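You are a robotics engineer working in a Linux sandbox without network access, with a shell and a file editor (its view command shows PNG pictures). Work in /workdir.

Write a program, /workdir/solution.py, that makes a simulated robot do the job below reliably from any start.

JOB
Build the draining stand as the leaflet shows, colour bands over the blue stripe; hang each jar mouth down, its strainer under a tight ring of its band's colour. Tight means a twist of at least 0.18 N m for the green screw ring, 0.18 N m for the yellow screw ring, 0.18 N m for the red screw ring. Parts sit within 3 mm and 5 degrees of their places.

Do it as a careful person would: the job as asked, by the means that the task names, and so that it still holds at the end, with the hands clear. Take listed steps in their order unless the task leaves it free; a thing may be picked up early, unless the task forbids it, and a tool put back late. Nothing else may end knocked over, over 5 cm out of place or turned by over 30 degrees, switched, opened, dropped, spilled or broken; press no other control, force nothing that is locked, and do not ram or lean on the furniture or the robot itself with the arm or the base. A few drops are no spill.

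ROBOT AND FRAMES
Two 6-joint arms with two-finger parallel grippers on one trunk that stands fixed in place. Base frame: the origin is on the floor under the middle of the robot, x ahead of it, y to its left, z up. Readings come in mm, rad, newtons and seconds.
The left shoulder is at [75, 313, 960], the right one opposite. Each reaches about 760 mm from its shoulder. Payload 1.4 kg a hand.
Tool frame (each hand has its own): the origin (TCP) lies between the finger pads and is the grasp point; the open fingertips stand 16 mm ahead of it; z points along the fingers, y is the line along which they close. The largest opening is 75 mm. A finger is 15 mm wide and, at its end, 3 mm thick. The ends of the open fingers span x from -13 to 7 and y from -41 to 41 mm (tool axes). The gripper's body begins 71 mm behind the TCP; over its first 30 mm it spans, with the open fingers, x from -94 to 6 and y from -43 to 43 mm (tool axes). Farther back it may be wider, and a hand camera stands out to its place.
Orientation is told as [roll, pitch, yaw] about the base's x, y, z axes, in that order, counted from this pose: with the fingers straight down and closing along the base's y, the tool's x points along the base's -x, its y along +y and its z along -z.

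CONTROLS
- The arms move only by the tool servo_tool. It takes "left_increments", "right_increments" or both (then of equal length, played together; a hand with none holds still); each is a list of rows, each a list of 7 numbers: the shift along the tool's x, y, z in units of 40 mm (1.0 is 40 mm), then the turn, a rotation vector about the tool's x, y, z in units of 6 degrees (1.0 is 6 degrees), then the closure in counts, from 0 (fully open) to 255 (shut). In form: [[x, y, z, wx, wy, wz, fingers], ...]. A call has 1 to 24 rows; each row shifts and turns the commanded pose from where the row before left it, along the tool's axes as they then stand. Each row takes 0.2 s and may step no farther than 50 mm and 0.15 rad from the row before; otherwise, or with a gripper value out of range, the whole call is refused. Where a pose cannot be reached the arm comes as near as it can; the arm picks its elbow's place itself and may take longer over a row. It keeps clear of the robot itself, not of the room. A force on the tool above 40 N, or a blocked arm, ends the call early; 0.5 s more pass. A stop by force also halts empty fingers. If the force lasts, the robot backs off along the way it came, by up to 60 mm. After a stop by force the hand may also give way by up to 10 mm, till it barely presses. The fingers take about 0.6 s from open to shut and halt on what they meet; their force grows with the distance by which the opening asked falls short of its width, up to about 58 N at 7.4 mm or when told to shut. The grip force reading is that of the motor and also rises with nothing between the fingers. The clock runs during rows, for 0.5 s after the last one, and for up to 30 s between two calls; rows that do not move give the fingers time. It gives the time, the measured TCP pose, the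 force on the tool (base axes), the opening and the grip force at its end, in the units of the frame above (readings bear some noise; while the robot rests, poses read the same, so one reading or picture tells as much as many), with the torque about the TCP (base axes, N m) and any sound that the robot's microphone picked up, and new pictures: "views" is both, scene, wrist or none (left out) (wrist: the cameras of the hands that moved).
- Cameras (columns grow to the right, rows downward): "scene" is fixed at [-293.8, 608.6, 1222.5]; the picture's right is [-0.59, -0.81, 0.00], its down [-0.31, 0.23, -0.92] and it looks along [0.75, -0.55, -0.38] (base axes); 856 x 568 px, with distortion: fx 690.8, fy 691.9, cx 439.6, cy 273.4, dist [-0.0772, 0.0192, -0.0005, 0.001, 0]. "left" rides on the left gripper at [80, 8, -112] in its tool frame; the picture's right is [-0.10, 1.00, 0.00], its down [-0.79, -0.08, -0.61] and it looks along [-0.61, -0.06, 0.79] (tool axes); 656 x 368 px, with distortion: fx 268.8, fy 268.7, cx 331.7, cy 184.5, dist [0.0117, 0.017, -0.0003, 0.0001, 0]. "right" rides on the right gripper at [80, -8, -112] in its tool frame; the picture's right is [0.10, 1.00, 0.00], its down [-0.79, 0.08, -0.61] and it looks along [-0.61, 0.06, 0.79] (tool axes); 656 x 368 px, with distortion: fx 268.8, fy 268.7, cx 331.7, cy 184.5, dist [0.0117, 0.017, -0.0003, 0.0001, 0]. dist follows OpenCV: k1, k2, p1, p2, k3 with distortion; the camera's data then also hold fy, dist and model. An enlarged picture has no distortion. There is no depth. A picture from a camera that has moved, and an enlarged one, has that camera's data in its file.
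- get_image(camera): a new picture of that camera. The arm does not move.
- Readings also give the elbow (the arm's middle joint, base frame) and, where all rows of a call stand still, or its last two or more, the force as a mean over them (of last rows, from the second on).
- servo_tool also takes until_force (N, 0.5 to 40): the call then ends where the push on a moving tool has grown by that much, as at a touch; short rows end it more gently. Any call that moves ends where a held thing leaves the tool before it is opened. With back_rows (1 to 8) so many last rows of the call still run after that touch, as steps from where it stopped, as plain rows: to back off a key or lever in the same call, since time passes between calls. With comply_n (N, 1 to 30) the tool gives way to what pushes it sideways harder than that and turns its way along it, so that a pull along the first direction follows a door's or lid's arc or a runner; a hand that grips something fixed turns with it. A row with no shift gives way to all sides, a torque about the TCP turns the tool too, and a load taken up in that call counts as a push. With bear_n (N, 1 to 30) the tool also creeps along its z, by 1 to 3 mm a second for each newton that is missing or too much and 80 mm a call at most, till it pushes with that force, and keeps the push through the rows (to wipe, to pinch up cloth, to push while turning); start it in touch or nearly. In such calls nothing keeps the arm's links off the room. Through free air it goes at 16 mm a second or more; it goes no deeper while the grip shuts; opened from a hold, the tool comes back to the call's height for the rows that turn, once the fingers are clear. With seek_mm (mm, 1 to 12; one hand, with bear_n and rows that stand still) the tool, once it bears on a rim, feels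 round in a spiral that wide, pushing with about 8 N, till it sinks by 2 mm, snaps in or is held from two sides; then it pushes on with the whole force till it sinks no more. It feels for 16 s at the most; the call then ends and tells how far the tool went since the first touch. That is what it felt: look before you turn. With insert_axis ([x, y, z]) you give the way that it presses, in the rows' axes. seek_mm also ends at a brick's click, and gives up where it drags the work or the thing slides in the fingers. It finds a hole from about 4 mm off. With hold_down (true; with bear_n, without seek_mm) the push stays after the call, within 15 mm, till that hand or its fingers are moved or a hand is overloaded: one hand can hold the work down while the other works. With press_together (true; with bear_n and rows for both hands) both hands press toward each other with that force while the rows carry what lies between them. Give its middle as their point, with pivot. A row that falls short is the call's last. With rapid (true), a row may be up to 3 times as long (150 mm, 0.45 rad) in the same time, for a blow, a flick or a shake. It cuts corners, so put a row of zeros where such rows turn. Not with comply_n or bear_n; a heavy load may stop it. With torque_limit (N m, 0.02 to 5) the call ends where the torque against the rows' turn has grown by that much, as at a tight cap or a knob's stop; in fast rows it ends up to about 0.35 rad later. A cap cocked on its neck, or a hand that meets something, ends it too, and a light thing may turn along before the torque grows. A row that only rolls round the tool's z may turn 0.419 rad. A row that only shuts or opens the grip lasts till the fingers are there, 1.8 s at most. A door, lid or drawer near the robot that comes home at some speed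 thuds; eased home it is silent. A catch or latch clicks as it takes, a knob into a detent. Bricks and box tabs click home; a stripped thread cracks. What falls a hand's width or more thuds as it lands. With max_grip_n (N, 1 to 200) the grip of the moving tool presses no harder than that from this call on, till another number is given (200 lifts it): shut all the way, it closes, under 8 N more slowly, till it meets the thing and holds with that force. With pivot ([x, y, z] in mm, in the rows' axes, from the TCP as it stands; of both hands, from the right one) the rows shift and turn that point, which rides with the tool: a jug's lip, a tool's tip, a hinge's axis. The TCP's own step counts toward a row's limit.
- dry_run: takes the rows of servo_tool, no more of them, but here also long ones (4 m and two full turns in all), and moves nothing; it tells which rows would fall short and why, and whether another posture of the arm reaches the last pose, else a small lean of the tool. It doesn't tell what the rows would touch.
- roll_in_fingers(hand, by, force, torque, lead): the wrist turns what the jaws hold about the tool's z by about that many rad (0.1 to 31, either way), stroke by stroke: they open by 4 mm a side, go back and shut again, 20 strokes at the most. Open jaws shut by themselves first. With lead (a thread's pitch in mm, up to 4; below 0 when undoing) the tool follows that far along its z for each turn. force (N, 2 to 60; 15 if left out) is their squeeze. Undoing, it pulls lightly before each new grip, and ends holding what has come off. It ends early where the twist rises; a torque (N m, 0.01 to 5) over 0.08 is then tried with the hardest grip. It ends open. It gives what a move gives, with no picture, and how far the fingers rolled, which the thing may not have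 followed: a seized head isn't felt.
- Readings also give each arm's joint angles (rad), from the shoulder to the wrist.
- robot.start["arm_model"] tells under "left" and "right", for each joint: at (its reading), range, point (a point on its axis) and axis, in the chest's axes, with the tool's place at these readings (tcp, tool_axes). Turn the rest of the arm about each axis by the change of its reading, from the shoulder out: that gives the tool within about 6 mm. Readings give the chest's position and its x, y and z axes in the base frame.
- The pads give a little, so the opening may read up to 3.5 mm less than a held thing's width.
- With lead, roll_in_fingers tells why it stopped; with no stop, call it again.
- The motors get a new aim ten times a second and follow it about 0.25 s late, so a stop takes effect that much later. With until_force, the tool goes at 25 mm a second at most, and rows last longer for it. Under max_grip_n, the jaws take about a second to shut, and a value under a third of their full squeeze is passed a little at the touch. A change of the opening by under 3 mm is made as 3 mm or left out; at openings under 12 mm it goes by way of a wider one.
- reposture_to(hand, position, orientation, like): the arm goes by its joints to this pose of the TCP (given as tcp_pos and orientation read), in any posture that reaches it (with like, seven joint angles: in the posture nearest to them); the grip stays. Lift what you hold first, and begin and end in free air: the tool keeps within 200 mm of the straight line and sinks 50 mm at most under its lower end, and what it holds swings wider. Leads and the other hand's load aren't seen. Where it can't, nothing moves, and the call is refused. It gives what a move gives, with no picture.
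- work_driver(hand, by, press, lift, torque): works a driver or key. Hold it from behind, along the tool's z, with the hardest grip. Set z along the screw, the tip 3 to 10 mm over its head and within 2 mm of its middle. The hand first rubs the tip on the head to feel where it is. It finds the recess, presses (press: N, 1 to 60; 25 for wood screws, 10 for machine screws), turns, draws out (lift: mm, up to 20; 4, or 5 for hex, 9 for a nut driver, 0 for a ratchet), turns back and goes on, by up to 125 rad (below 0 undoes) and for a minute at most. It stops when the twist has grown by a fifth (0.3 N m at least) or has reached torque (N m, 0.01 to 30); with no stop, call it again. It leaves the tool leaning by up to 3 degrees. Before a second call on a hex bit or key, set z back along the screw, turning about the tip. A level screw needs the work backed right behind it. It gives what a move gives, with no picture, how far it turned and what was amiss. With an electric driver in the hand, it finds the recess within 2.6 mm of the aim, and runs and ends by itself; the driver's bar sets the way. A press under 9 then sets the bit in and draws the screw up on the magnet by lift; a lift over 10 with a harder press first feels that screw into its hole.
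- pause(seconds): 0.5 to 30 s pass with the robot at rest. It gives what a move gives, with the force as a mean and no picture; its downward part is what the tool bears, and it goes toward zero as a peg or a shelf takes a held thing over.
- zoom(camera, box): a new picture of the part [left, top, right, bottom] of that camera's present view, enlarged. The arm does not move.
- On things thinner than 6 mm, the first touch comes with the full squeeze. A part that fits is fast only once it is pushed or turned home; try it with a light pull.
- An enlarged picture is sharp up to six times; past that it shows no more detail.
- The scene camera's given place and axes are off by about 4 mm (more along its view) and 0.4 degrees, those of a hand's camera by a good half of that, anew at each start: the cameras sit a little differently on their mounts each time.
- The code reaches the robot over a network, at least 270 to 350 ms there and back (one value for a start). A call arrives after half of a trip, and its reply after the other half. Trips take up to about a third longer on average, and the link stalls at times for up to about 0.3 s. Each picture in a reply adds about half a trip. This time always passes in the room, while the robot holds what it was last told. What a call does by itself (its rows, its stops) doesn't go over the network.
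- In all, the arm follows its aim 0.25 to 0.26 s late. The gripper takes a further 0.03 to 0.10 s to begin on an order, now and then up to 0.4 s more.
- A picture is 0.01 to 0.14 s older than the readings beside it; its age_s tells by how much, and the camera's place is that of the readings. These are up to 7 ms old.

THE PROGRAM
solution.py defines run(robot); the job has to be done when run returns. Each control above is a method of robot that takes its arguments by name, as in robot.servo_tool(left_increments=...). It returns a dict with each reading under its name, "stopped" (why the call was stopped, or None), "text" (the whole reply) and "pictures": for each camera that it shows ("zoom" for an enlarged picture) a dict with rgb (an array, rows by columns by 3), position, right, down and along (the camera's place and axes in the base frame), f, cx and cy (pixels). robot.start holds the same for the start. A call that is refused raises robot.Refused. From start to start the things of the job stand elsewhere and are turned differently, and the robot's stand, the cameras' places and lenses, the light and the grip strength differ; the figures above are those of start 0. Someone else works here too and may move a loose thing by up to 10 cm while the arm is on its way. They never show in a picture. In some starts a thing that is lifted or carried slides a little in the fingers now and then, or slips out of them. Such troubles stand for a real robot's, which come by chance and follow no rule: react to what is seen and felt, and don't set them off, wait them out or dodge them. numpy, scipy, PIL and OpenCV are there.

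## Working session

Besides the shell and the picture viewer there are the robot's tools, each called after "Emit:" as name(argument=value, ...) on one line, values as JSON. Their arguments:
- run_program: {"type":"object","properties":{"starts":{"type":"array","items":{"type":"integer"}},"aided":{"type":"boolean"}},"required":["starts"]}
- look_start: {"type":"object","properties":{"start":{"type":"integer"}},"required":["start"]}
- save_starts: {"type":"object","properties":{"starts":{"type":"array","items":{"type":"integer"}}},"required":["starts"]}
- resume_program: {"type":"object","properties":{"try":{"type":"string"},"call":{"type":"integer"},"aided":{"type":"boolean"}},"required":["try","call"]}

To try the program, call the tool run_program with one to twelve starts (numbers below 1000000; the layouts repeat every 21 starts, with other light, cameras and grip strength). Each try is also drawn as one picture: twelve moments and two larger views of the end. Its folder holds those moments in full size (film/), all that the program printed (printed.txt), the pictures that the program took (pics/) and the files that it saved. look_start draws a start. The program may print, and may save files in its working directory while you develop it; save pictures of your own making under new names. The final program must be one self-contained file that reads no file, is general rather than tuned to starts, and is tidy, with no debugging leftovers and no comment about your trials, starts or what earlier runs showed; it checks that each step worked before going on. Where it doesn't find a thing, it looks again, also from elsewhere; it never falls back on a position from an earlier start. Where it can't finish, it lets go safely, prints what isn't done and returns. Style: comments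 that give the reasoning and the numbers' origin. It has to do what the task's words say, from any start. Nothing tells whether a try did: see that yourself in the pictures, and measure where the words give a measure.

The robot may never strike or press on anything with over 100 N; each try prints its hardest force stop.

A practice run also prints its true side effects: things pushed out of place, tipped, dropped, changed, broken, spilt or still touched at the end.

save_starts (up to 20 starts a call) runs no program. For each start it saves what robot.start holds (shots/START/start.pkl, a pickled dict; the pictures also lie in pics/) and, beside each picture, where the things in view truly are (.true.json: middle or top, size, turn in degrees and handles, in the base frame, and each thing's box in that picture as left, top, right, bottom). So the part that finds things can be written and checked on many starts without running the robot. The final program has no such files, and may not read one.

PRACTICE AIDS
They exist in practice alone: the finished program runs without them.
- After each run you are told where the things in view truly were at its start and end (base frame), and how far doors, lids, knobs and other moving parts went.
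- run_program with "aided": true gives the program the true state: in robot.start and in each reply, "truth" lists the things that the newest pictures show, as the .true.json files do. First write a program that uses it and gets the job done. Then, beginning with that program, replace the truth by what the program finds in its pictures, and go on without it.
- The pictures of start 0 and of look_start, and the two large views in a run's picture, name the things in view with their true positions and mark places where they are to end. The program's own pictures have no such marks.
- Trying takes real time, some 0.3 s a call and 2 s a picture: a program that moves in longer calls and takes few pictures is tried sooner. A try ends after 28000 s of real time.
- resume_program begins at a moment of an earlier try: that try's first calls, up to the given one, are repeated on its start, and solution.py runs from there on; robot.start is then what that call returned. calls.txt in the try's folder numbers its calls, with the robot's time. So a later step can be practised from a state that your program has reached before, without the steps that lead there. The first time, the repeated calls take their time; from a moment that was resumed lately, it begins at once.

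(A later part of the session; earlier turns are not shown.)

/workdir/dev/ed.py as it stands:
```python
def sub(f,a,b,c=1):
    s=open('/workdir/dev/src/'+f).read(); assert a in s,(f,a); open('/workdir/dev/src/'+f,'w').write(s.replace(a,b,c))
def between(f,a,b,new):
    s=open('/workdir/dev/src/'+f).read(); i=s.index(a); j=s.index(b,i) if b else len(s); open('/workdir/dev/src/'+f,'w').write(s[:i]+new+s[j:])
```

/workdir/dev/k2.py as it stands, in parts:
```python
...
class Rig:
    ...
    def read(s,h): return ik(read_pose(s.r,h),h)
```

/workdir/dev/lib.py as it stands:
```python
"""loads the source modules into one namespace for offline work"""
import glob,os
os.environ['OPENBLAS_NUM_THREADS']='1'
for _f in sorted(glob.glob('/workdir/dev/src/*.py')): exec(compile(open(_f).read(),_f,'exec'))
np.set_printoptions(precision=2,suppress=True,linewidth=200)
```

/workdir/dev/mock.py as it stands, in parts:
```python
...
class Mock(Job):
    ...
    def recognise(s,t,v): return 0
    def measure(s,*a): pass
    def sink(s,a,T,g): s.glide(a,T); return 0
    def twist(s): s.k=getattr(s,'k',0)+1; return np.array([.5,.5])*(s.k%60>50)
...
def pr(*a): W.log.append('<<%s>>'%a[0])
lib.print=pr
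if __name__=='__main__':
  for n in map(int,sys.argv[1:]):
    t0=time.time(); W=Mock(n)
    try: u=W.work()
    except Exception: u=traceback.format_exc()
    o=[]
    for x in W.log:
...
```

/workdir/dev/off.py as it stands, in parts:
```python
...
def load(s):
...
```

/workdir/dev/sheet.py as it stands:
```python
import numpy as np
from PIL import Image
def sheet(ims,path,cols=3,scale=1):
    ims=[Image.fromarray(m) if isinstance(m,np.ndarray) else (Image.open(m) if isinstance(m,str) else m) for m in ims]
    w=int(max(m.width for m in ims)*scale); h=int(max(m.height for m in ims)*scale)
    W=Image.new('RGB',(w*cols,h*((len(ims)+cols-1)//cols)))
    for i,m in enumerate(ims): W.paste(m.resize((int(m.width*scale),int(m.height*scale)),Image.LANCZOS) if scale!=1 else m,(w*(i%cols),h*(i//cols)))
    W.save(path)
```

```bash
cd /workdir/dev; cat src/90_handling.py
```

```text
# ----------------------------------------------------------------------------------------------------------------
# Handling things: looking, picking up, setting down and handing over.
# ----------------------------------------------------------------------------------------------------------------

# Postures, in degrees, from which both cameras see the table from many sides while every joint takes very different
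# angles, as the calibration needs. On the way between them the hands stay 130 mm above the table.
SURVEY = {
    "left": [(45, 10, 95, 70, 25, 75), (15, 10, 95, 65, -10, -20), (20, -15, 135, 30, 40, 65), (-40, -5, 130, 60, -50, 90),
             (-10, -10, 125, 50, -15, -45), (-25, 0, 115, 40, -5, -5), (-15, 30, 75, 75, 0, -60), (-15, 30, 60, 75, 25, 100)],
    "right": [(50, 5, 120, 10, 5, 35), (50, 30, 60, 75, 20, 20), (45, 25, 85, 70, 30, 85), (35, 20, 90, 65, -10, -105),
              (55, 0, 125, 55, 50, -75), (-15, 20, 105, 65, -40, 75), (-20, 10, 95, 70, -35, -45), (-20, 5, 110, 55, -15, -50)],
}
IN_HAND = np.r_[1.5, 0.4, 1.0, np.array([0.7, 2.0, 1.0]) * DEG]  # how sure a gripped part's pose is, in the tool's axes
TIPS = np.array([2.0, 0, 10])  # about where the pads touch a part
SLID = IN_HAND * [3, 2, 4, 1, 3, 1]  # how far it may have slid between the pads
SLIPS = ([pose(TIPS) @ turn(1, angle * DEG) @ pose(-TIPS) for angle in np.r_[-90:-10:15, 15:100:15]]  # and farther still:
         + [pose((x, 0, z)) for x in (-12, 0, 12) for z in (0, 10, 20)])  # swivelled about the pads, or slid out
STILL_THERE = 0.39  # the agreement that a thing gets at the least where it is expected; a faint jar gets a little less
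SHOVED, ASKEW = spread(4, 0.7, 0.1, 1.5), spread(3, 3, 3, 3)  # how far off a thing that lies level may be, and any other
MOVED = 12.0  # a thing that is farther off than this needs a new plan
AWKWARD = 2.5  # a grip's cost from which a detour is worth thinking of
MARGINS = np.array([(12, 12, -10), (-12, -12, -10), (12, -12, 30), (-12, 12, 30)])  # of an enlarged picture round a fit
TRIES = 1.3 * np.array([0 * X, 0 * X, X, -X, Y, -Y])  # where a part that doesn't go in is tried next
SEATED = 4.5  # heights are known no better than this while the arm bears on something
FITTED = spread(1.5, 1.5, 1.5, 1.5)  # how sure the pose of a part is that has been let go in its seat,
SETTLED = spread(1.5, 0.2, 0.15, 1.5)  # and that has then been seen to sit there
NUDGED = spread(1.0, 0.05, 0.02, 0.5)  # how much a thing may have been pushed since it was last seen


class Lost(Mishap):
    """A thing may not be where it is thought to be."""

    def __init__(self, thing, text=None):
        super().__init__(text or f"the {thing.kind} isn't where it was")
        self.thing = thing


class Stuck(Lost):
    """The held part doesn't go into a thing, so either of them may not be as it is thought to be."""


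class Misjudged(Lost):
    """What is believed of a thing makes no sense, so it is to be found afresh."""


class Missing(Mishap):
    """A part that can't be found anywhere; trying again wouldn't help."""


class Goal:
    """Where a part is to go. place() tells its pose there, from where the hosts are now thought to be. It comes
    straight down from rise mm above; its last depth mm are a close fit, and mouth() tells points on that fit's rim.
    Once it is less than drop mm short of its place, it goes the rest of the way by itself."""

    def __init__(self, place, hosts=(), mouth=None, depth=0.0, rise=RISE, drop=0.0):
        self.place, self.hosts, self.mouth, self.depth, self.rise = place, list(hosts), mouth, depth, rise
        self.drop = max(drop, depth / 2, SEATED)
        self.base = (self.hosts[0].base or self.hosts[0]) if self.hosts else None

    def beside(self, thing):
        return not thing.holder and norm((thing.pose - self.place())[:3, 3]) < 22


def displacement(thing, T):
    """How far T is from the thing's pose: in mm, with a turn counted at the thing's rim."""
    change = difference(thing.pose, T)
    turned = angle_between(thing.pose[:3, 2], T[:3, 2]) if thing.shape.round else norm(change[3:])
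    return max(norm(change[:3]), turned * thing.shape.radius)


class Handler(Body):
    def __init__(self, robot):
        super().__init__(robot)
        self.random = np.random.default_rng(0)
        self.estimate = self.table = None
        self.holes = {}  # for each band's colour, the place of its hole along the bar

    @property
    def things(self):
        return self.estimate.things

    def besides(self, *left_out):
        return [thing for thing in self.things if thing not in left_out]

    def survey(self):
        """Looks the table over with both hands' cameras, and returns the views."""
        shots = [(self.robot.start["pictures"], self.stances())]
        for postures in zip(*SURVEY.values()):
            self.follow({arm: [np.array(posture) * DEG] for arm, posture in zip(self.arms.values(), postures)})
            self.play({arm: [arm.aim] for arm in self.arms.values()}, views="wrist")
            shots.append((self.reply["pictures"], self.stances()))
        for hand, arm in self.arms.items():
            arm.white = white_of([pictures[hand] for pictures, _ in shots])
        return [View(pictures[hand], hand, stances) for pictures, stances in shots for hand in HANDS]

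    def reach(self, arm, angles):
        """Goes to a posture if there is a free path to it. Returns whether it did."""
        # An empty hand keeps high where it can. A part is carried no higher than need be, as it may slip out.
        for unknown in ([UNKNOWN], [], [])[bool(arm.held):]:
            corners = plan_path(arm, angles, self.things + unknown, self.other(arm), self.random)
            if corners is not None:
                self.follow({arm: corners[1:]})
                return True
        return False

    def park(self, arm):
        return np.abs(arm.angles - PARKED[arm.hand]).max() < 3 * DEG or self.reach(arm, PARKED[arm.hand])

    def travel(self, arm, angles):
        """Goes to a posture where the arm is to work. The other one first gets out of the way; if the two are crossed,
        this one has to make room for that."""
        other = self.other(arm)
        if not other.held and not self.park(other) and self.park(arm):
            self.park(other)
        if not self.reach(arm, angles):
            raise Mishap(f"the {arm.hand} arm finds no free path")

    def relocate(self, thing, T, holder, uncertainty):
        """Notes that a thing, with all that is fitted to it, is now at T; with a holder, T is in its tool's frame."""
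        change = T @ inverse(thing.place())
        for part in self.things:
            if part.base is thing:
                part.pose, part.holder = change @ part.place(), holder
                self.estimate.add(part, FITTED)
        thing.pose, thing.holder = T, holder
        self.estimate.add(thing, uncertainty)

    def recognise(self, thing, views):
        """Makes sure that the views show the thing about where it is thought to be, and follows it if it isn't quite
        there. Returns how far off it was."""
        others = self.besides(thing)

        def fit(T, wide, share, bonus, by_colour=False):
            trial = Thing(thing.kind, T, thing.colour, thing.holder)
            if by_colour:
                refine(trial, views, others, 3 * wide, colour_rounds(thing.shape))
            sweep(trial, views, others, share * wide)
            return agreement(refine(trial, views, others, wide / 2, [(1.5, False)] * 2)) + bonus, trial

        def unproven(trial):
            """One view tells little about distance and lean, so it takes two to believe in a large change or a lean."""
            trial.base, trial.seat = thing.base, thing.seat
            odd = displacement(thing, trial.pose) > MOVED or level and laid_flat(trial, others) is None
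            return odd and not thing.holder and len(sightings(views, [trial], others)) < 2

        level = not thing.holder and laid_flat(thing, self.things) is not None
        wide = SLID if thing.holder else SHOVED if level else ASKEW
        fits = [fit(thing.pose, wide, share, 0.1 - 0.03 * share) for share in (0.3, 0.6, 1)]
        best = max(merit for merit, _ in fits)
        if not thing.holder and best < 0.7:
            fits += fit_guess(thing.kind, thing.colour, thing.pose, views, others)
            if thing.base and level:  # it may have been lifted in its seat
                fits.append(fit(thing.pose, ASKEW, 1, -0.05))
            elif thing.kind == "jar" and level and abs(thing.pose[2, 2]) > 0.9:  # its faint neck may be at the other end
                fits += fit_guess(thing.kind, thing.colour, thing.pose @ turn(0, np.pi), views, others)
        elif best < 0.55:
            fits += [fit(slip @ thing.pose, wide, share, -0.05, by_colour)
                     for slip in SLIPS for share, by_colour in ((1, False), (0.3, True))]
        if thing.kind in FLIPS and (best < 0.75 or not thing.holder and not level):
            fits += [fit(thing.pose @ FLIPS[thing.kind], wide, share, -0.03) for share in (0.5, 1)]
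        merit, trial = max(fits, key=lambda fit: fit[0] - 0.15 * unproven(fit[1]))
        self.trace("recognise", thing, trial, merit, views)
        if not thing.holder and (merit < STILL_THERE - 0.03 * ("jar" in thing.kind) or unproven(trial)):
            raise Lost(thing)
        off = displacement(thing, trial.pose)
        if off > 1.2:
            uncertainty = IN_HAND if thing.holder else uncertainty_of(trial, others)
            self.relocate(thing, trial.pose, thing.holder, uncertainty)
        return off

    def measure(self, arms, things, around):
        """Fits the things, and the arms' wobble, to views that are enlarged round the given points. Returns these."""
        views = self.look(arms, around)
        for thing in things:
            self.estimate.loosen(thing, IN_HAND / 3 if thing.holder else NUDGED)
        seen = [Fix(sighting, self.things, spread(1.5, 1.5, 1, 1)) for sighting in sightings(views, things, self.things)]
        self.estimate.adjust(views, [seen] * 3)
        for hand, stance in views[0].stances.items():
            self.arms[hand].wobble = stance.wobble
        self.trace("measure", things, seen, views)
        return views

    def watch(self, arm, marks, tools):
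        """Brings the other arm's camera to where it sees the marks while this arm goes through these tool poses.
        Returns the arms whose cameras are then of use."""
        other = self.other(arm)
        busy = [arm.balls(arm.angles_for(T), arm.width) for T in tools]
        sight = unit(marks.mean(0) - (tools[-1] @ arm.lens)[:3, 3])
        for distances in [] if other.held else [(170, 450)] + [(300, 700)] * 4:
            angles = vantage(other, marks, self.things, busy, self.random, distances, sight)
            if angles is not None:
                self.fingers(other, WIDEST)
                if self.reach(other, angles):
                    return [arm, other]
        return [arm]

    def press(self, arm, sideways):
        """Bears straight down on the held part with 4 N, while a side force of so many N circles round three times.
        That lets it slide in where friction holds it on a chamfer."""
        k = np.arange(18)
        side = sideways * np.minimum(np.minimum(k, k[::-1]) / 3, 1)
        forces = np.c_[side * np.cos(k * np.pi / 3), side * np.sin(k * np.pi / 3), np.full(len(k), -4)]
        self.move({arm: arm.angles + lead_for(arm.angles, forces, arm.held.pose[:3, 3])})

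    def sink(self, arm, T, depth):
        """Lowers the tool to T, or till it is stopped. Over the last depth mm the fit steers the part, and the arm
        doesn't. Returns how far above T it ended."""
        heights, wiggles = [], [1, 2] if depth else []
        while True:
            change = difference(arm.tool(), T)
            heights.append(-change[2])
            steps = 2 if heights[-1] < depth + 3 else 3  # in free air, too, a sticking joint may swallow two steps
            if heights[-1] < 0.5:
                return heights[-1]
            if len(heights) > steps and heights[-1 - steps] - heights[-1] < 1.5:
                if heights[-1] < SEATED or heights[-1] > depth + 3 or not wiggles:
                    return heights[-1]
                self.press(arm, wiggles.pop(0))
                if -difference(arm.tool(), T)[2] < heights[-1] - 2:
                    heights = []
            else:
                change *= 0.6 * (heights[-1] > depth - 1)
                change[2] = -4
                self.nudge(arm, change, 4.1)

    def trace(self, *what):
        pass

    def close_on(self, arm, thing, width):
        """Shuts the fingers and makes sure that they hold something of the right width."""
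        self.fingers(arm, 0)
        arm.held_width = width
        if not arm.holding():
            raise Lost(thing)
        arm.held, thing.base = thing, None
        self.relocate(thing, inverse(arm.tool()) @ thing.place(), arm, IN_HAND)

    def pick(self, arm, thing, grips):
        """Picks a thing up by the best of the grips."""
        grips = usable(arm, grips, thing.pose, self.besides(thing))
        if not len(grips):
            raise Mishap(f"the {arm.hand} hand can't get at the {thing.kind}")
        grip = grips.best()
        aimed = thing.pose @ grip.poses
        self.trace("pick", arm.hand, thing.kind, grip.widths, grip.costs, np.degrees(np.arccos(-aimed[2, 2])))
        self.fingers(arm, grip.openings)
        self.travel(arm, arm.angles_for(shifted(aimed, RISE * UP)))
        corners = carry(thing.pose, thing.shape.corners)
        eyes = [arm] if laid_flat(thing, self.things) is not None else self.watch(arm, corners, [arm.tool(), aimed])
        if self.recognise(thing, self.look(eyes)) > MOVED:
            raise Mishap(f"the {thing.kind} has moved")
        self.measure(eyes, [thing], carry(thing.pose, thing.shape.corners))
        tool = nearest(twins(thing.kind, thing.pose, 2) @ grip.poses, aimed)
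        self.glide(arm, shifted(tool, 0.7 * RISE * UP), 3)
        self.glide(arm, shifted(tool, 5 * UP), 1.5)
        self.glide(arm, tool, 0.8, (0, 0, 12))
        self.close_on(arm, thing, grip.widths)
        self.nudge(arm, RISE * UP, 8)
        self.check_hold(arm, self.look([arm]))

    def check_hold(self, arm, views):
        """Makes sure that the hand still holds its thing much as it did, and sees just how."""
        if not arm.holding():
            raise Lost(arm.held)
        if self.recognise(arm.held, views) > 15:
            raise Mishap(f"the {arm.held.kind} has slid in the fingers")

    def let_go(self, arm, T, uncertainty):
        """Opens the fingers by 5 mm a side, once the arm no longer pushes, and goes straight up."""
        self.relax(arm)
        self.relocate(arm.held, T, None, uncertainty)
        arm.held = None
        self.fingers(arm, arm.held_width + 10)
        self.nudge(arm, 12 * UP, 6)
        self.nudge(arm, (RISE - 12) * UP)

    def hand_over(self, giver, grips, roll=0.0):
        """Has the other hand take hold of the giver's thing by one of the grips. The giver still holds it, too."""
        thing, taker = giver.held, self.other(giver)
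        plan = plan_handover(giver, taker, grips, self.things, self.random, roll)
        if plan is None:
            raise Mishap(f"there is no way to pass the {thing.kind} on")
        posture, grip = plan
        self.trace("handover", posture / DEG, grip.costs, grip.poses[:3, 2], grip.poses[:3, 3])
        self.travel(giver, posture)
        aimed = thing.place() @ grip.poses
        self.fingers(taker, grip.openings)
        self.travel(taker, taker.angles_for(aimed @ pose(-RISE * UP)))
        self.check_hold(giver, self.look([giver, taker]))
        for back, within in ((35, 2), (0, 0.8)):
            self.measure([giver, taker], [thing], carry(thing.place(), thing.shape.corners))
            tool = nearest(twins(thing.kind, thing.place(), 2) @ grip.poses, aimed)
            self.glide(taker, tool @ pose(-back * UP), within)
        self.close_on(taker, thing, grip.widths)

    def withdraw(self, giver):
        """Lets go of a thing that the other hand has taken over."""
        for arm in self.arms.values():
            self.relax(arm)
        giver.held = None
        self.fingers(giver, giver.held_width + 14)
        self.nudge(giver, -RISE * giver.tool()[:3, 2], 8)

    def staging(self, thing, takes, wanted):
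        """The best way to put a thing down so that it can then be taken by a wanted grip: (cost, arm, grips, pose)."""
        others, best = self.besides(thing), (np.inf, None, None, None)
        pairs = [(giver, taker, free_spots(self.table, others, taker, giver, thing.shape.radius))
                 for giver in takes for taker in wanted if len(takes[giver]) and len(wanted[taker])]
        for rank in range(4):
            for (giver, taker, spots), rest in itertools.product(pairs, thing.shape.rests):
                if rank < len(spots) and rest.risk < best[0]:
                    for spin in np.arange(0, rest.period + 1e-6, 45 * DEG)[:8]:
                        T = pose(spots[rank]) @ turn(2, spin) @ rest.pose
                        grips = usable(giver, takes[giver], T, others)
                        cost = rest.risk + grips.cost()
                        if cost < best[0]:
                            option = (cost + usable(taker, wanted[taker], T, others).cost(), giver, grips, T)
                            best = min(best, option, key=lambda way: way[0])
            if best[0] < AWKWARD:
                break
        return best

    def draw_in(self, thing):
        """Drags a thing nearer that no grip reaches. On its side the hand can lie flatter, and so reach 45 mm farther;
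        the shut fingers' tips press on the thing's top with 4 N, and hold better there than it does on the table."""
        arm = min(self.arms.values(), key=lambda arm: norm(thing.pose[:3, 3] - FOOT[arm.hand]))
        outward = (thing.pose[:3, 3] - FOOT[arm.hand]) * [1, 1, 0]
        pull = -unit(outward) * np.clip(norm(outward) - 650, 30, 90)
        side, tilt = grid((-90, 90), np.arange(40, 66, 2))
        axes = turn(2, np.arctan2(outward[1], outward[0])) @ turn(1, np.pi - tilt * DEG) @ turn(2, side * DEG)

        def tools():
            return pose([*thing.pose[:2, 3], carry(thing.pose, thing.shape.corners)[:, 2].max()]) @ axes @ pose((-2, 0, -16))

        ease = np.inf
        for offset in (0 * UP, pull, RISE * UP, pull + RISE * UP):
            angles = arm.angles_for(shifted(tools(), offset))
            room = gaps(arm, np.nan_to_num(angles), 0, self.besides(thing)).min(-1)
            ease = np.minimum(ease, np.minimum(leeway(angles) / DEG, room - 2))
        best = ease.argmax()
        if ease[best] < 0 or norm(outward) < 600:
            raise Misjudged(thing, f"the {thing.kind} is out of reach")
        self.fingers(arm, 2)
        self.travel(arm, arm.angles_for(shifted(tools()[best], RISE * UP)))
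        if self.recognise(thing, self.look([arm])) > MOVED:
            raise Mishap(f"the {thing.kind} has moved")
        self.glide(arm, shifted(tools()[best], 15 * UP), 2)
        self.glide(arm, shifted(tools()[best], 2 * UP), 2)
        aims = self.line_to(arm, pull - 2 * UP, 5)
        aims = np.vstack([[arm.aim] * 5, aims])
        self.move({arm: aims + lead_for(aims, np.minimum(np.arange(1, len(aims) + 1), 4)[:, None] * -UP)})
        self.relax(arm)
        self.nudge(arm, RISE * UP)
        self.relocate(thing, shifted(thing.pose, pull), None, LEVEL)
        self.recognise(thing, self.look([arm]))

    def stow(self, arm):
        """Frees a hand by putting what it holds down on the bare table."""
        thing = arm.held
        T = self.staging(thing, {arm: grip_in_use(arm)}, {arm: GRIPS[thing.kind]})[3]
        if T is None:
            self.hand_over(arm, GRIPS[thing.kind])
            self.withdraw(arm)
            raise Mishap(f"the {thing.kind} can't be put down from that grip")
        self.put(thing, Goal(lambda: T))

    def set_aside(self, thing):
        """Moves a thing to a free place where it is easy to take again, if there is a way to."""
        takes = {arm: usable(arm, GRIPS[thing.kind], thing.pose, self.besides(thing)) for arm in self.arms.values()}
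        _, arm, grips, T = self.staging(thing, takes, {arm: GRIPS[thing.kind] for arm in takes})
        if arm:
            self.pick(arm, thing, grips)
            self.put(thing, Goal(lambda: T))

    def free_hands(self, but=None):
        for arm in self.arms.values():
            if arm.held not in (None, but):
                self.stow(arm)

    def fetch(self, thing, goal):
        """Gets a part into a hand by a grip that suits its goal: at once if that can be done well, else by putting it
        down elsewhere first, else by passing it to the other hand. Returns the tool's pose at the goal."""
        others, arms, wanted = self.besides(thing), self.arms.values(), {}
        self.free_hands(but=thing)
        for _ in range(6):
            if thing.holder:
                takes = {thing.holder: grip_in_use(thing.holder)}
                grips = usable(thing.holder, takes[thing.holder], goal.place(), others, goal.rise)
                if len(grips):
                    return goal.place() @ grips.best().poses
            wanted = wanted or {arm: usable(arm, GRIPS[thing.kind], goal.place(), others, goal.rise) for arm in arms}
            cost = np.inf
            if not thing.holder:
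                cost, arm = min(((usable(arm, wanted[arm], thing.pose, others).cost(), arm) for arm in arms),
                                key=lambda way: way[0])
                if cost < AWKWARD:
                    self.pick(arm, thing, wanted[arm])
                    continue
                takes = {arm: usable(arm, GRIPS[thing.kind], thing.pose, others) for arm in arms}
            detour, giver, grips, T = self.staging(thing, takes, wanted)
            self.trace("ways", cost, detour)
            if cost < detour + 0.5:
                self.pick(arm, thing, wanted[arm])
            elif giver:
                if not thing.holder:
                    self.pick(giver, thing, grips)
                self.put(thing, Goal(lambda: T))
            else:
                giver = min(takes, key=lambda arm: takes[arm].cost())
                if not len(takes[giver]):
                    self.draw_in(thing)
                    continue
                if not thing.holder:
                    self.pick(giver, thing, takes[giver])
                self.hand_over(giver, wanted[self.other(giver)])
                self.withdraw(giver)
        raise Mishap(f"there is no way to take the {thing.kind} to its place")

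    def put(self, thing, goal):
        """Takes a part to its goal and lets go of it there."""
        aimed = self.fetch(thing, goal)
        arm = thing.holder

        def tool():
            return nearest(twins(thing.kind, goal.place(), 2) @ inverse(thing.pose), aimed)

        self.travel(arm, arm.angles_for(shifted(aimed, goal.rise * UP)))
        eyes = self.watch(arm, goal.mouth(), [arm.tool(), aimed]) if goal.hosts else [arm]
        for offset in TRIES:
            views = self.look(eyes)
            self.check_hold(arm, views)
            for host in goal.hosts:
                if self.recognise(host, views) > MOVED:
                    raise Mishap(f"the {host.kind} has moved")
            for height, within in ((goal.depth + 14, 1.5), (goal.depth + 4, 0.8)):
                marks = goal.mouth() if goal.hosts else carry(thing.place(), thing.shape.corners)
                self.measure(eyes, [thing] + goal.hosts, np.vstack([marks + d for d in MARGINS]))
                self.trace("off", (difference(arm.tool(), tool()) * [1, 1, 1, 57, 57, 57]).round(1))
                self.glide(arm, shifted(tool(), height * UP + offset), within, thing.pose[:3, 3], 0.3)
            short = self.sink(arm, shifted(tool(), offset), goal.depth)
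            self.trace("short", short)
            if short < goal.drop or not goal.hosts:
                break
            self.relax(arm)
            self.nudge(arm, 10 * UP)
            self.nudge(arm, (goal.rise - short - 10) * UP)  # from there it shows whether the try has upset anything
        else:
            raise Stuck(goal.hosts[0], f"the {thing.kind} doesn't go in")
        self.let_go(arm, goal.place(), FITTED if goal.hosts else spread(3, 0.15, 0.05, 3))
        thing.base, thing.seat = goal.base, None
        if short > goal.drop + 3:
            raise Misjudged(thing, f"the {thing.kind} has touched down too soon")
        views = self.look(eyes)
        if self.recognise(thing, views) > 3 and thing.base:  # it may have taken its base along
            self.recognise(thing.base, views)
            self.recognise(thing, views)
        self.measure(eyes, [thing] + goal.hosts, np.vstack([carry(thing.pose, thing.shape.corners) + d for d in MARGINS]))
        self.trace("placed", (difference(thing.pose, goal.place()) * [1, 1, 1, 57, 57, 57]).round(1))


def nearest(poses, T):
    change = difference(T, poses)
    return poses[(norm(change[:, :3]) + 100 * norm(change[:, 3:])).argmin()]
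```

```bash
cd /workdir/dev; cat src/92_searching.py; cat devrun.py; ls est | head -30
```

```text
# ----------------------------------------------------------------------------------------------------------------
# Getting over mishaps, and looking for what has been moved, dropped or not yet seen.
# ----------------------------------------------------------------------------------------------------------------

NEARBY = 170.0  # a thing may be moved by 100 mm, and one that falls bounces about as far
DISTRICTS = np.c_[tuple(grid((380, 640), (-520, -260, 0, 260, 520), (TABLE,)))]  # with NEARBY, they cover all in reach
HINT = 0.18  # the agreement from which a doubtful find is worth a closer look


class Searcher(Handler):
    def views_of(self, marks, distances, enlarged=False, across=None):
        """Two views of the marks, by free hands as far as there are any. Both look across the given direction, or else
        the second looks across the first."""
        arms = sorted(self.arms.values(), key=lambda arm: (bool(arm.held), norm(marks.mean(0) - FOOT[arm.hand])))
        views, sight = [], across
        for arm in arms + arms[:1] * 2 + arms[1:]:
            other = self.other(arm)
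            busy = [other.balls(other.angles, other.width, True)]
            angles = vantage(arm, marks, self.things, busy, self.random, distances, sight)
            if angles is not None and len(views) < 2:
                if not arm.held:
                    self.fingers(arm, WIDEST)
                if self.reach(arm, angles) or self.park(other) and self.reach(arm, angles):
                    views += self.look([arm], marks if enlarged else None)
                    if across is None:
                        sight = unit(marks.mean(0) - (arm.tool() @ arm.lens)[:3, 3])
        return views

    def seek(self, kind, colour, views, area, known):
        """Takes a closer look at whatever in the views, besides the known things, might be the one that is wanted.
        Returns it, or None."""
        for hint, guess in find(kind, colour, views, self.table, known, area, 3):
            if hint > HINT:
                corners = carry(guess.pose, guess.shape.corners)
                close = self.views_of(np.vstack([corners + 1.5 * d for d in MARGINS]), (170, 330), True)
                spot = guess.pose[:2, 3] + np.array([[-25], [25]])
                fits = find(kind, colour, close, self.table, known, spot) if close else []
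                self.trace("seek", kind, hint, guess.pose[:3, 3], [(m, t.pose[:3, 3]) for m, t in fits], views + close)
                if fits and convincing(*fits[0]):
                    return self.orient(fits[0][1], views + close)
        return None

    def orient(self, thing, views):
        """Turns a bar's frame so that its bands lie toward -y, and a dish's so that its stripe does. A wall that is
        near the robot shows only to a camera that is brought in front of it."""
        if thing.kind == "bar":
            self.holes = read_bands(thing, views)
        elif thing.kind == "dish":
            others = [other for other in self.things if other.kind != "dish"]
            evidence, near = stripe_evidence(thing, views, others), -np.sign(thing.pose[:3, 1] @ thing.pose[:3, 3])
            for side in (near, -near, near):
                if evidence.max() < 0.7:
                    close = self.views_of(long_wall(thing, side), (170, 330), True, thing.pose[:3, 0])
                    evidence += stripe_evidence(thing, close, others)
                    self.trace("stripe", evidence)
            if np.ptp(evidence) < 0.3:
                raise Mishap("the dish's stripe can't be seen")
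            thing.pose = thing.pose @ turn(2, np.pi * evidence.argmax())
        return thing

    def hunt(self, kind, colour, places, known):
        """Looks for a thing round each of the places in turn. Returns it, or None."""
        for place in places:
            views = self.views_of(circle(0.6 * NEARBY, TABLE, 8)[:, :3] + place * [1, 1, 0], (280, 460))
            thing = views and self.seek(kind, colour, views, place[:2] + np.array([[-NEARBY], [NEARBY]]), known)
            if thing:
                return thing
        return None

    def find_again(self, thing):
        """Looks for a thing, first round its last place, which the arms keep clear of meanwhile. If it stays lost it
        is forgotten, with all that was fitted to it."""
        whole, last = [thing] + [part for part in self.things if part.base is thing], thing.pose[:3, 3]
        places = [last, *DISTRICTS[np.argsort(norm(DISTRICTS - last))[:4]]]
        found = self.hunt(thing.kind, thing.colour, places, self.besides(*whole))
        if found:
            thing.base, uncertainty = None, uncertainty_of(found, self.besides(*whole))
            self.relocate(thing, found.pose, None, uncertainty)
        elif thing.kind != "dish":  # it can't have gone far, and is only hard to see with the stand on it
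            for part in whole:
                self.estimate.remove(part)

    def retreat(self, arm):
        """Draws a hand out of a tight place: upward or back along its fingers, whichever is freer."""
        def room(way):
            angles = arm.angles_for(pose(tool[:3, 3] + np.outer((0, 0.25, 0.6, 1), way), tool[:3, :3]))
            return np.where(leeway(angles) > -3 * DEG, gaps(arm, np.nan_to_num(angles), arm.width, self.things, True).min(-1), -99)

        tool = arm.tool()
        way = max((RISE * UP, -RISE * tool[:3, 2]), key=lambda way: room(way).sum())
        if room(way)[0] < ROOM and room(way).min() > -99:
            self.nudge(arm, way, 8)

    def make_safe(self):
        """Stops pushing, sorts out which hand still holds what and draws both back. Returns what has slipped out."""
        self.note(self.robot.pause(seconds=1))
        arms, dropped = self.arms.values(), []
        for thing in {arm.held for arm in arms} - {None}:
            holders = [arm for arm in arms if arm.held is thing and arm.holding()]
            if not holders:
                self.relocate(thing, pose([*thing.place()[:2, 3], TABLE], thing.place()[:3, :3]), None, LOOSE)
                dropped.append(thing)
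            elif thing.holder not in holders:
                self.relocate(thing, inverse(holders[0].tool()) @ thing.place(), holders[0], IN_HAND)
        for arm in arms:
            self.relax(arm)
            if arm.held and arm.held.holder is not arm:
                arm.held = None
        for arm in sorted(arms, key=lambda arm: bool(arm.held)):
            if not arm.held and arm.closure == 255:
                self.fingers(arm, arm.width + 14)
            self.retreat(arm)
        return dropped

    def recover(self, mishap):
        for thing in self.make_safe():
            self.find_again(thing)
        if isinstance(mishap, Stuck):
            self.free_hands()
        thing = mishap.thing if isinstance(mishap, Lost) else None
        if thing in self.things and not thing.holder and (isinstance(mishap, Misjudged) or not self.still_there(thing)):
            if thing.base and not self.still_there(thing.base):  # it may have gone along with what it is fitted to
                self.find_again(thing.base)
                if thing not in self.things or self.still_there(thing):
                    return
            self.find_again(thing)

    def still_there(self, thing):
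        try:
            self.recognise(thing, self.views_of(carry(thing.pose, thing.shape.corners), (170, 330)))
        except Lost:
            return False
        return True
"""development harness: counts calls, traces fits, compares with the truth, saves checkpoints"""
import lib
from lib import *
import pickle,time,sys,traceback
lib.Thing.seat=None; lib.Arm.shyness=0.0
KINDS={'drip dish':'dish','holed bar':'bar','stand leg':'leg','sprouting jar':'jar','mesh strainer':'strainer','draining stand parts board':'board','draining stand leaflet':'leaflet','napkin':'cloth'}
SS=np.array([1,1,1,1/DEG,1/DEG,1/DEG])
class Abort(BaseException): pass
LIMIT=[1900,85*60]
class Spy:
    def __init__(s,robot,n=0): s.t0=time.time(); s.r=robot; s.n=n; s.start=robot.start; s.Refused=robot.Refused; s.truth=robot.start.get('truth',[]); s.t=0; s.log=open('trace.txt','w',buffering=1)
    def __getattr__(s,k):
        f=getattr(s.r,k)
        def g(**kw):
            if s.n>LIMIT[0] or time.time()-s.t0>LIMIT[1]: raise Abort
            r=f(**kw); s.n+=1
            if r.get('truth'): s.truth=r['truth']
            s.t=r.get('time',s.t)
            o={a:b for a,b in kw.items() if 'increments' not in a}
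            for h in HANDS:
                if h+'_increments' in kw or kw.get('hand')==h:
                    R=np.array(kw.get(h+'_increments',[[0]*7]))
                    s.log.write('%d %.0fs %s %s rows %d sum %s grip %d -> p %s w %.1f f %s t %s %s\n'%(s.n,s.t,k,h[0],len(R),(R[:,:6].sum(0)*[40,40,40,6,6,6]).round(1),R[-1,6],r[h+'_tcp_pos'],r[h+'_grip_width'],r.get(h+'_mean force',r[h+'_ft_force']),r[h+'_torque'],o or ''))
            if r.get('stopped') or 'sound' in r or 'short' in r.get('text','') or 'out of reach' in r.get('text','') or 'heard' in r.get('text',''): 
                m=[l for l in r['text'].split('\n') if not l.startswith(('left_','right_','chest','time','truth'))]; s.log.write('   !! %s\n'%m); open('say.txt','a').write('   !! %d %s\n'%(s.n,m))
            return r
        return g
def overlay(v,things,others):
    im=v.image.copy()
    for s in sightings([v],things,others):
        for q,sd in zip(s.locate()[1],s.side): cv2.circle(im,tuple((q*16).astype(int)),16,(255,0,255) if sd else (0,255,255),-1,cv2.LINE_AA,4)
    return im
def say(w,*a):
    t='[%d %.0fs] '%(w.robot.n,w.robot.t)+' '.join(map(str,a)); w.robot.log.write('# '+t+'\n')
    with open('say.txt','a') as f: f.write(t+'\n')
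def fixes(seen):
    o=''
    for f in seen:
        for s in f.seen:
            m=difference(f.thing.seen_from(f.view),f.view.camera@f.pose); u=unit(f.thing.seen_from(f.view)[:3,3]-f.view.camera[:3,3])
            o+='%s:%s %d %.0f%% (%.1f %.1f c%.0f) '%(f.view.stance.arm.hand[0],f.thing.kind[:4],len(s.edges),100*(s.misses()<s.reach/2.5).mean(),norm(cross(m[:3],u)),m[:3]@u,m@f.sureness@m)
    return o
def trace(w,what,*a):
    if what=='recognise':
        thing,trial,merit,views=a; say(w,'recognise',thing.kind,'held' if thing.holder else thing.pose[:3,3].round(),'merit %.2f'%merit,(difference(thing.pose,trial.pose)*SS).round(1))
        for v in views: cv2.imwrite('r%04d%s%s.jpg'%(w.robot.n,thing.kind[:3],v.stance.arm.hand[0]),overlay(v,[trial],w.besides(thing))[...,::-1])
        keep(w,'r%04d%s'%(w.robot.n,thing.kind[:3]),views,[thing])
    elif what=='measure':
        things,seen,views=a
        say(w,'measure',fixes(seen),'wob',*[(v.stance.wobble*SS).round(1) for v in views])
        for v in views: cv2.imwrite('m%04d%s.jpg'%(w.robot.n,v.stance.arm.hand[0]),overlay(v,things,w.things)[...,::-1])
        keep(w,'m%04d'%w.robot.n,views,things)
    elif what=='seek':
        kind,hint,at,fits,views=a
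        say(w,'seek',kind,'%.2f'%hint,at.round(),[(round(float(m),2),p.round()) for m,p in fits])
        for i,v in enumerate(views[-2:]): cv2.imwrite('s%04d%s%d.jpg'%(w.robot.n,kind[:3],i),v.image[...,::-1])
        keep(w,'s%04d%s'%(w.robot.n,kind[:3]),views[-4:],w.things)
    else: say(w,what,*a)
KEEP=True
def keep(w,name,views,things):
    if KEEP:
        maps=[v.maps for v in views]
        for v in views: v.maps={}
        pickle.dump((views,things,w.estimate,w.table),open(name+'.pkl','wb'))
        for v,m in zip(views,maps): v.maps=m
_note=lib.Body.note
def note(w,reply):
    _note(w,reply)
_play=lib.Body.play
def play(w,aims,**o):
    r=_play(w,aims,**o)
    with open('lag.txt','a') as f:
        for a in aims: f.write(' '.join(map(str,[w.robot.n,HANDS.index(a.hand),*a.aim,*a.angles,*a.force,*a.torque]))+'\n')
    return r
lib.Body.play=play
lib.Handler.trace=trace
def save(w,name):
    d={k:v for k,v in w.__dict__.items() if k not in('robot','reply')}; d['n']=w.robot.n
    pickle.dump(d,open('state_%s.pkl'%name,'wb')); say(w,'saved',name)
def restore(cls,robot,path):
    d=pickle.load(open(path,'rb')); w=cls.__new__(cls); w.robot=Spy(robot,d.pop('n')); w.__dict__.update(d); w.reply=robot.start
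    return w
def truth(w,*kinds):
    return [(t['name'][:14],t['centre'],t.get('yaw'),t.get('tilt')) for t in w.robot.truth if any(k in t['name'] for k in kinds)]

def wrap(cls,name,state=False):
    f=getattr(cls,name)
    def g(w,*a,**k):
        say(w,'>>',name,*[getattr(x,'hand',None) or getattr(x,'kind',None) or (x if isinstance(x,(str,Exception)) else '') for x in a])
        if state: save(w,'%04d_%s'%(w.robot.n,name))
        try: return f(w,*a,**k)
        except Exception as e:
            if not getattr(e,'told',0):
                e.told=1; say(w,'XX',name,repr(e)); w.robot.log.write(traceback.format_exc())
            raise
    g.__name__=name; setattr(cls,name,g)
for n in ('clear_site','hang_jar','inspect','finish','cap_jar','look_closer','start_thread'): wrap(lib.Job,n,n in('hang_jar','clear_site','inspect'))
for n in ('recover','find_again','hunt','views_of'): wrap(lib.Searcher,n)
for n in ('put','pick','draw_in','stow','hand_over','withdraw'): wrap(lib.Handler,n)
_fe=lib.Job.take_stock
def take_stock(w):
    v=_fe(w); say(w,'stock',[(t.kind[:4],t.colour[:3] if t.colour else '',t.pose[:3,3].round().astype(int).tolist()) for t in w.things if t.kind in GRIPS or t.kind=='dish'],w.holes); return v
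lib.Job.take_stock=take_stock
def main(robot):
    w=Job(Spy(robot)); t0=time.process_time()
    try: undone=w.work()
    except Abort:
        say(w,'ABORT'); print('ABORT',w.robot.n); return
    except Exception:
        say(w,'CRASH',traceback.format_exc()); print(traceback.format_exc()[-600:]); return
    say(w,'END',undone,'cpu %.0f'%(time.process_time()-t0)); print('END',undone,w.robot.n,'calls')
    verdict(w,robot)
def verdict(w,robot):
    tr=robot.get_image(camera='scene').get('truth')
    if not tr: return
    pickle.dump(tr,open('end_truth.pkl','wb'))
    bar=[t for t in tr if t['name']=='holed bar']; dish=[t for t in tr if t['name']=='drip dish']
    if bar and dish:
        F=pose(dish[0]['centre'][:2]+[0])@turn(2,dish[0]['yaw']*DEG)
        say(w,'VERDICT',[(t['name'].split()[-1 if 'ring' not in t['name'] else 0],local(F,np.array(t['centre'])).round(1).tolist(),t['tilt']) for t in tr if t['name'].split()[-1] in('bar','leg','jar','strainer','ring')])
def wake(robot,path,n):
    views,things,est,table=pickle.load(open(path,'rb'))
    w=Job.__new__(Job); w.robot=Spy(robot,n); w.reply=robot.start; w.arms=est.arms; w.estimate=est; w.table=table
    w.random=np.random.default_rng(0); w.tight=set(); w.holes={}; w.screwer=None
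    return w,things
0.pkl
1.pkl
10.pkl
11.pkl
12.pkl
13.pkl
14.pkl
15.pkl
16.pkl
17.pkl
18.pkl
19.pkl
2.pkl
20.pkl
3.pkl
4.pkl
5.pkl
6.pkl
7.pkl
8.pkl
9.pkl
```

```bash
cd /workdir/dev; python - <<'E'
from ed import *
s=open('mock.py').read()
s=s.replace("    def measure(s,*a): pass\n","    def measure(s,*a): return [0]\n")
s=s.replace("lib.print=pr\n","""lib.print=pr
lib.shows_mesh=lambda *a:True
lib.read_bands=lambda *a:dict(zip(BANDS,HOLES))
def se(t,views,others):
    W.log.append('S%d'%len(views)); return np.array([0.5*len(views),0.])
lib.stripe_evidence=se
""")
open('mock.py','w').write(s)
E
(python mock.py 1 4 12 > /tmp/m1.txt 2>&1 &) ; timeout 500 python mock.py 5 20 0 > /tmp/m2.txt 2>&1; sleep 20; cat /tmp/m1.txt /tmp/m2.txt
```

```text
1 50s 2656 S0 S2 L:leg6/0.3 L:leg24/0.3 L:bar18/0.3 R:str0/0.5 (inf 1.7) L:rin36/1.5 @380,-210/169 R:rin0/0.7 H0.4 | R:jar0/0.3 @395,-240/184 R:str0/0.5 L:rin48/1.0 H0.4 | | R:jar24/0.4 @395,-240/184 R:str0/0.5 R:rin30/0.8 H0.3 | | []
4 44s 2055 S0 S2 L:leg6/0.3 L:leg6/0.3 L:bar18/0.3 R:jar0/0.3 @350,-120/130 R:str0/0.5 L:rin24/0.8 H0.4 | L:jar18/0.3 @350,-120/130 R:str0/0.5 L:rin24/0.8 H0.3 | | <<hang_jar: no jar can be found>> ['the green jar']
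12 32s 1869 S0 S2 L:leg12/0.3 L:leg18/0.3 L:bar18/0.3 R:jar30/0.4 @395,-150/124 R:str18/0.5 L:rin30/0.9 H0.5 | R:jar36/0.5 @395,-150/124 R:str42/0.8 L:rin30/0.9 H0.4 | | <<hang_jar: no jar can be found>> ['the green jar']
5 44s 2657 S0 S2 L:leg6/0.3 L:leg12/0.3 L:bar18/0.3 R:jar26/0.9 @380,-195/160 R:str0/0.5 L:rin36/0.9 H0.5 | R:jar0/0.3 @380,-210/160 R:str18/0.6 L:rin42/1.0 H0.4 | | L:jar36/2.0 @380,-180/160 R:str36/0.7 L:rin36/0.9 H0.4 | | []
20 38s 1905 S0 S2 L:leg6/0.3 L:leg24/0.3 L:bar18/0.3 R:jar0/0.3 @395,-240/174 R:str0/0.5 L:rin48/1.0 H0.4 | R:jar0/0.3 @395,-240/174 R:str0/0.5 L:rin48/1.0 H0.3 | | <<hang_jar: no jar can be found>> ['the green jar']
0 37s 1928 S0 S2 L:leg24/0.3 L:leg42/0.5 L:bar24/0.3 L:jar6/0.3 @380,-60/64 R:str0/0.5 L:rin18/0.8 H0.4 | R:jar36/0.5 @440,-210/124 R:str12/0.5 L:rin48/1.0 H0.4 | | <<hang_jar: no jar can be found>> ['the green jar']
```

```bash
cd /workdir/dev; python - <<'E'
from off import *
for n in (0,4,12,20,1):
    e,t,tr=pickle.load(open(f'est/{n}.pkl','rb')); print(n,[x.kind for x in e.things].count('jar'))
E
cat /workdir/solution.py; rm -rf /workdir/runs/02[0-5]_start*/*.pkl; df -h /workdir | tail -1; du -sh /workdir/runs
```

```text
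0 2
4 2
12 2
20 2
1 3
import sys; sys.path.insert(0,'/workdir/dev'); import devrun
def run(robot): devrun.main(robot)
/dev/vda        252G   26G   56G  32% /
23G	/workdir/runs
```

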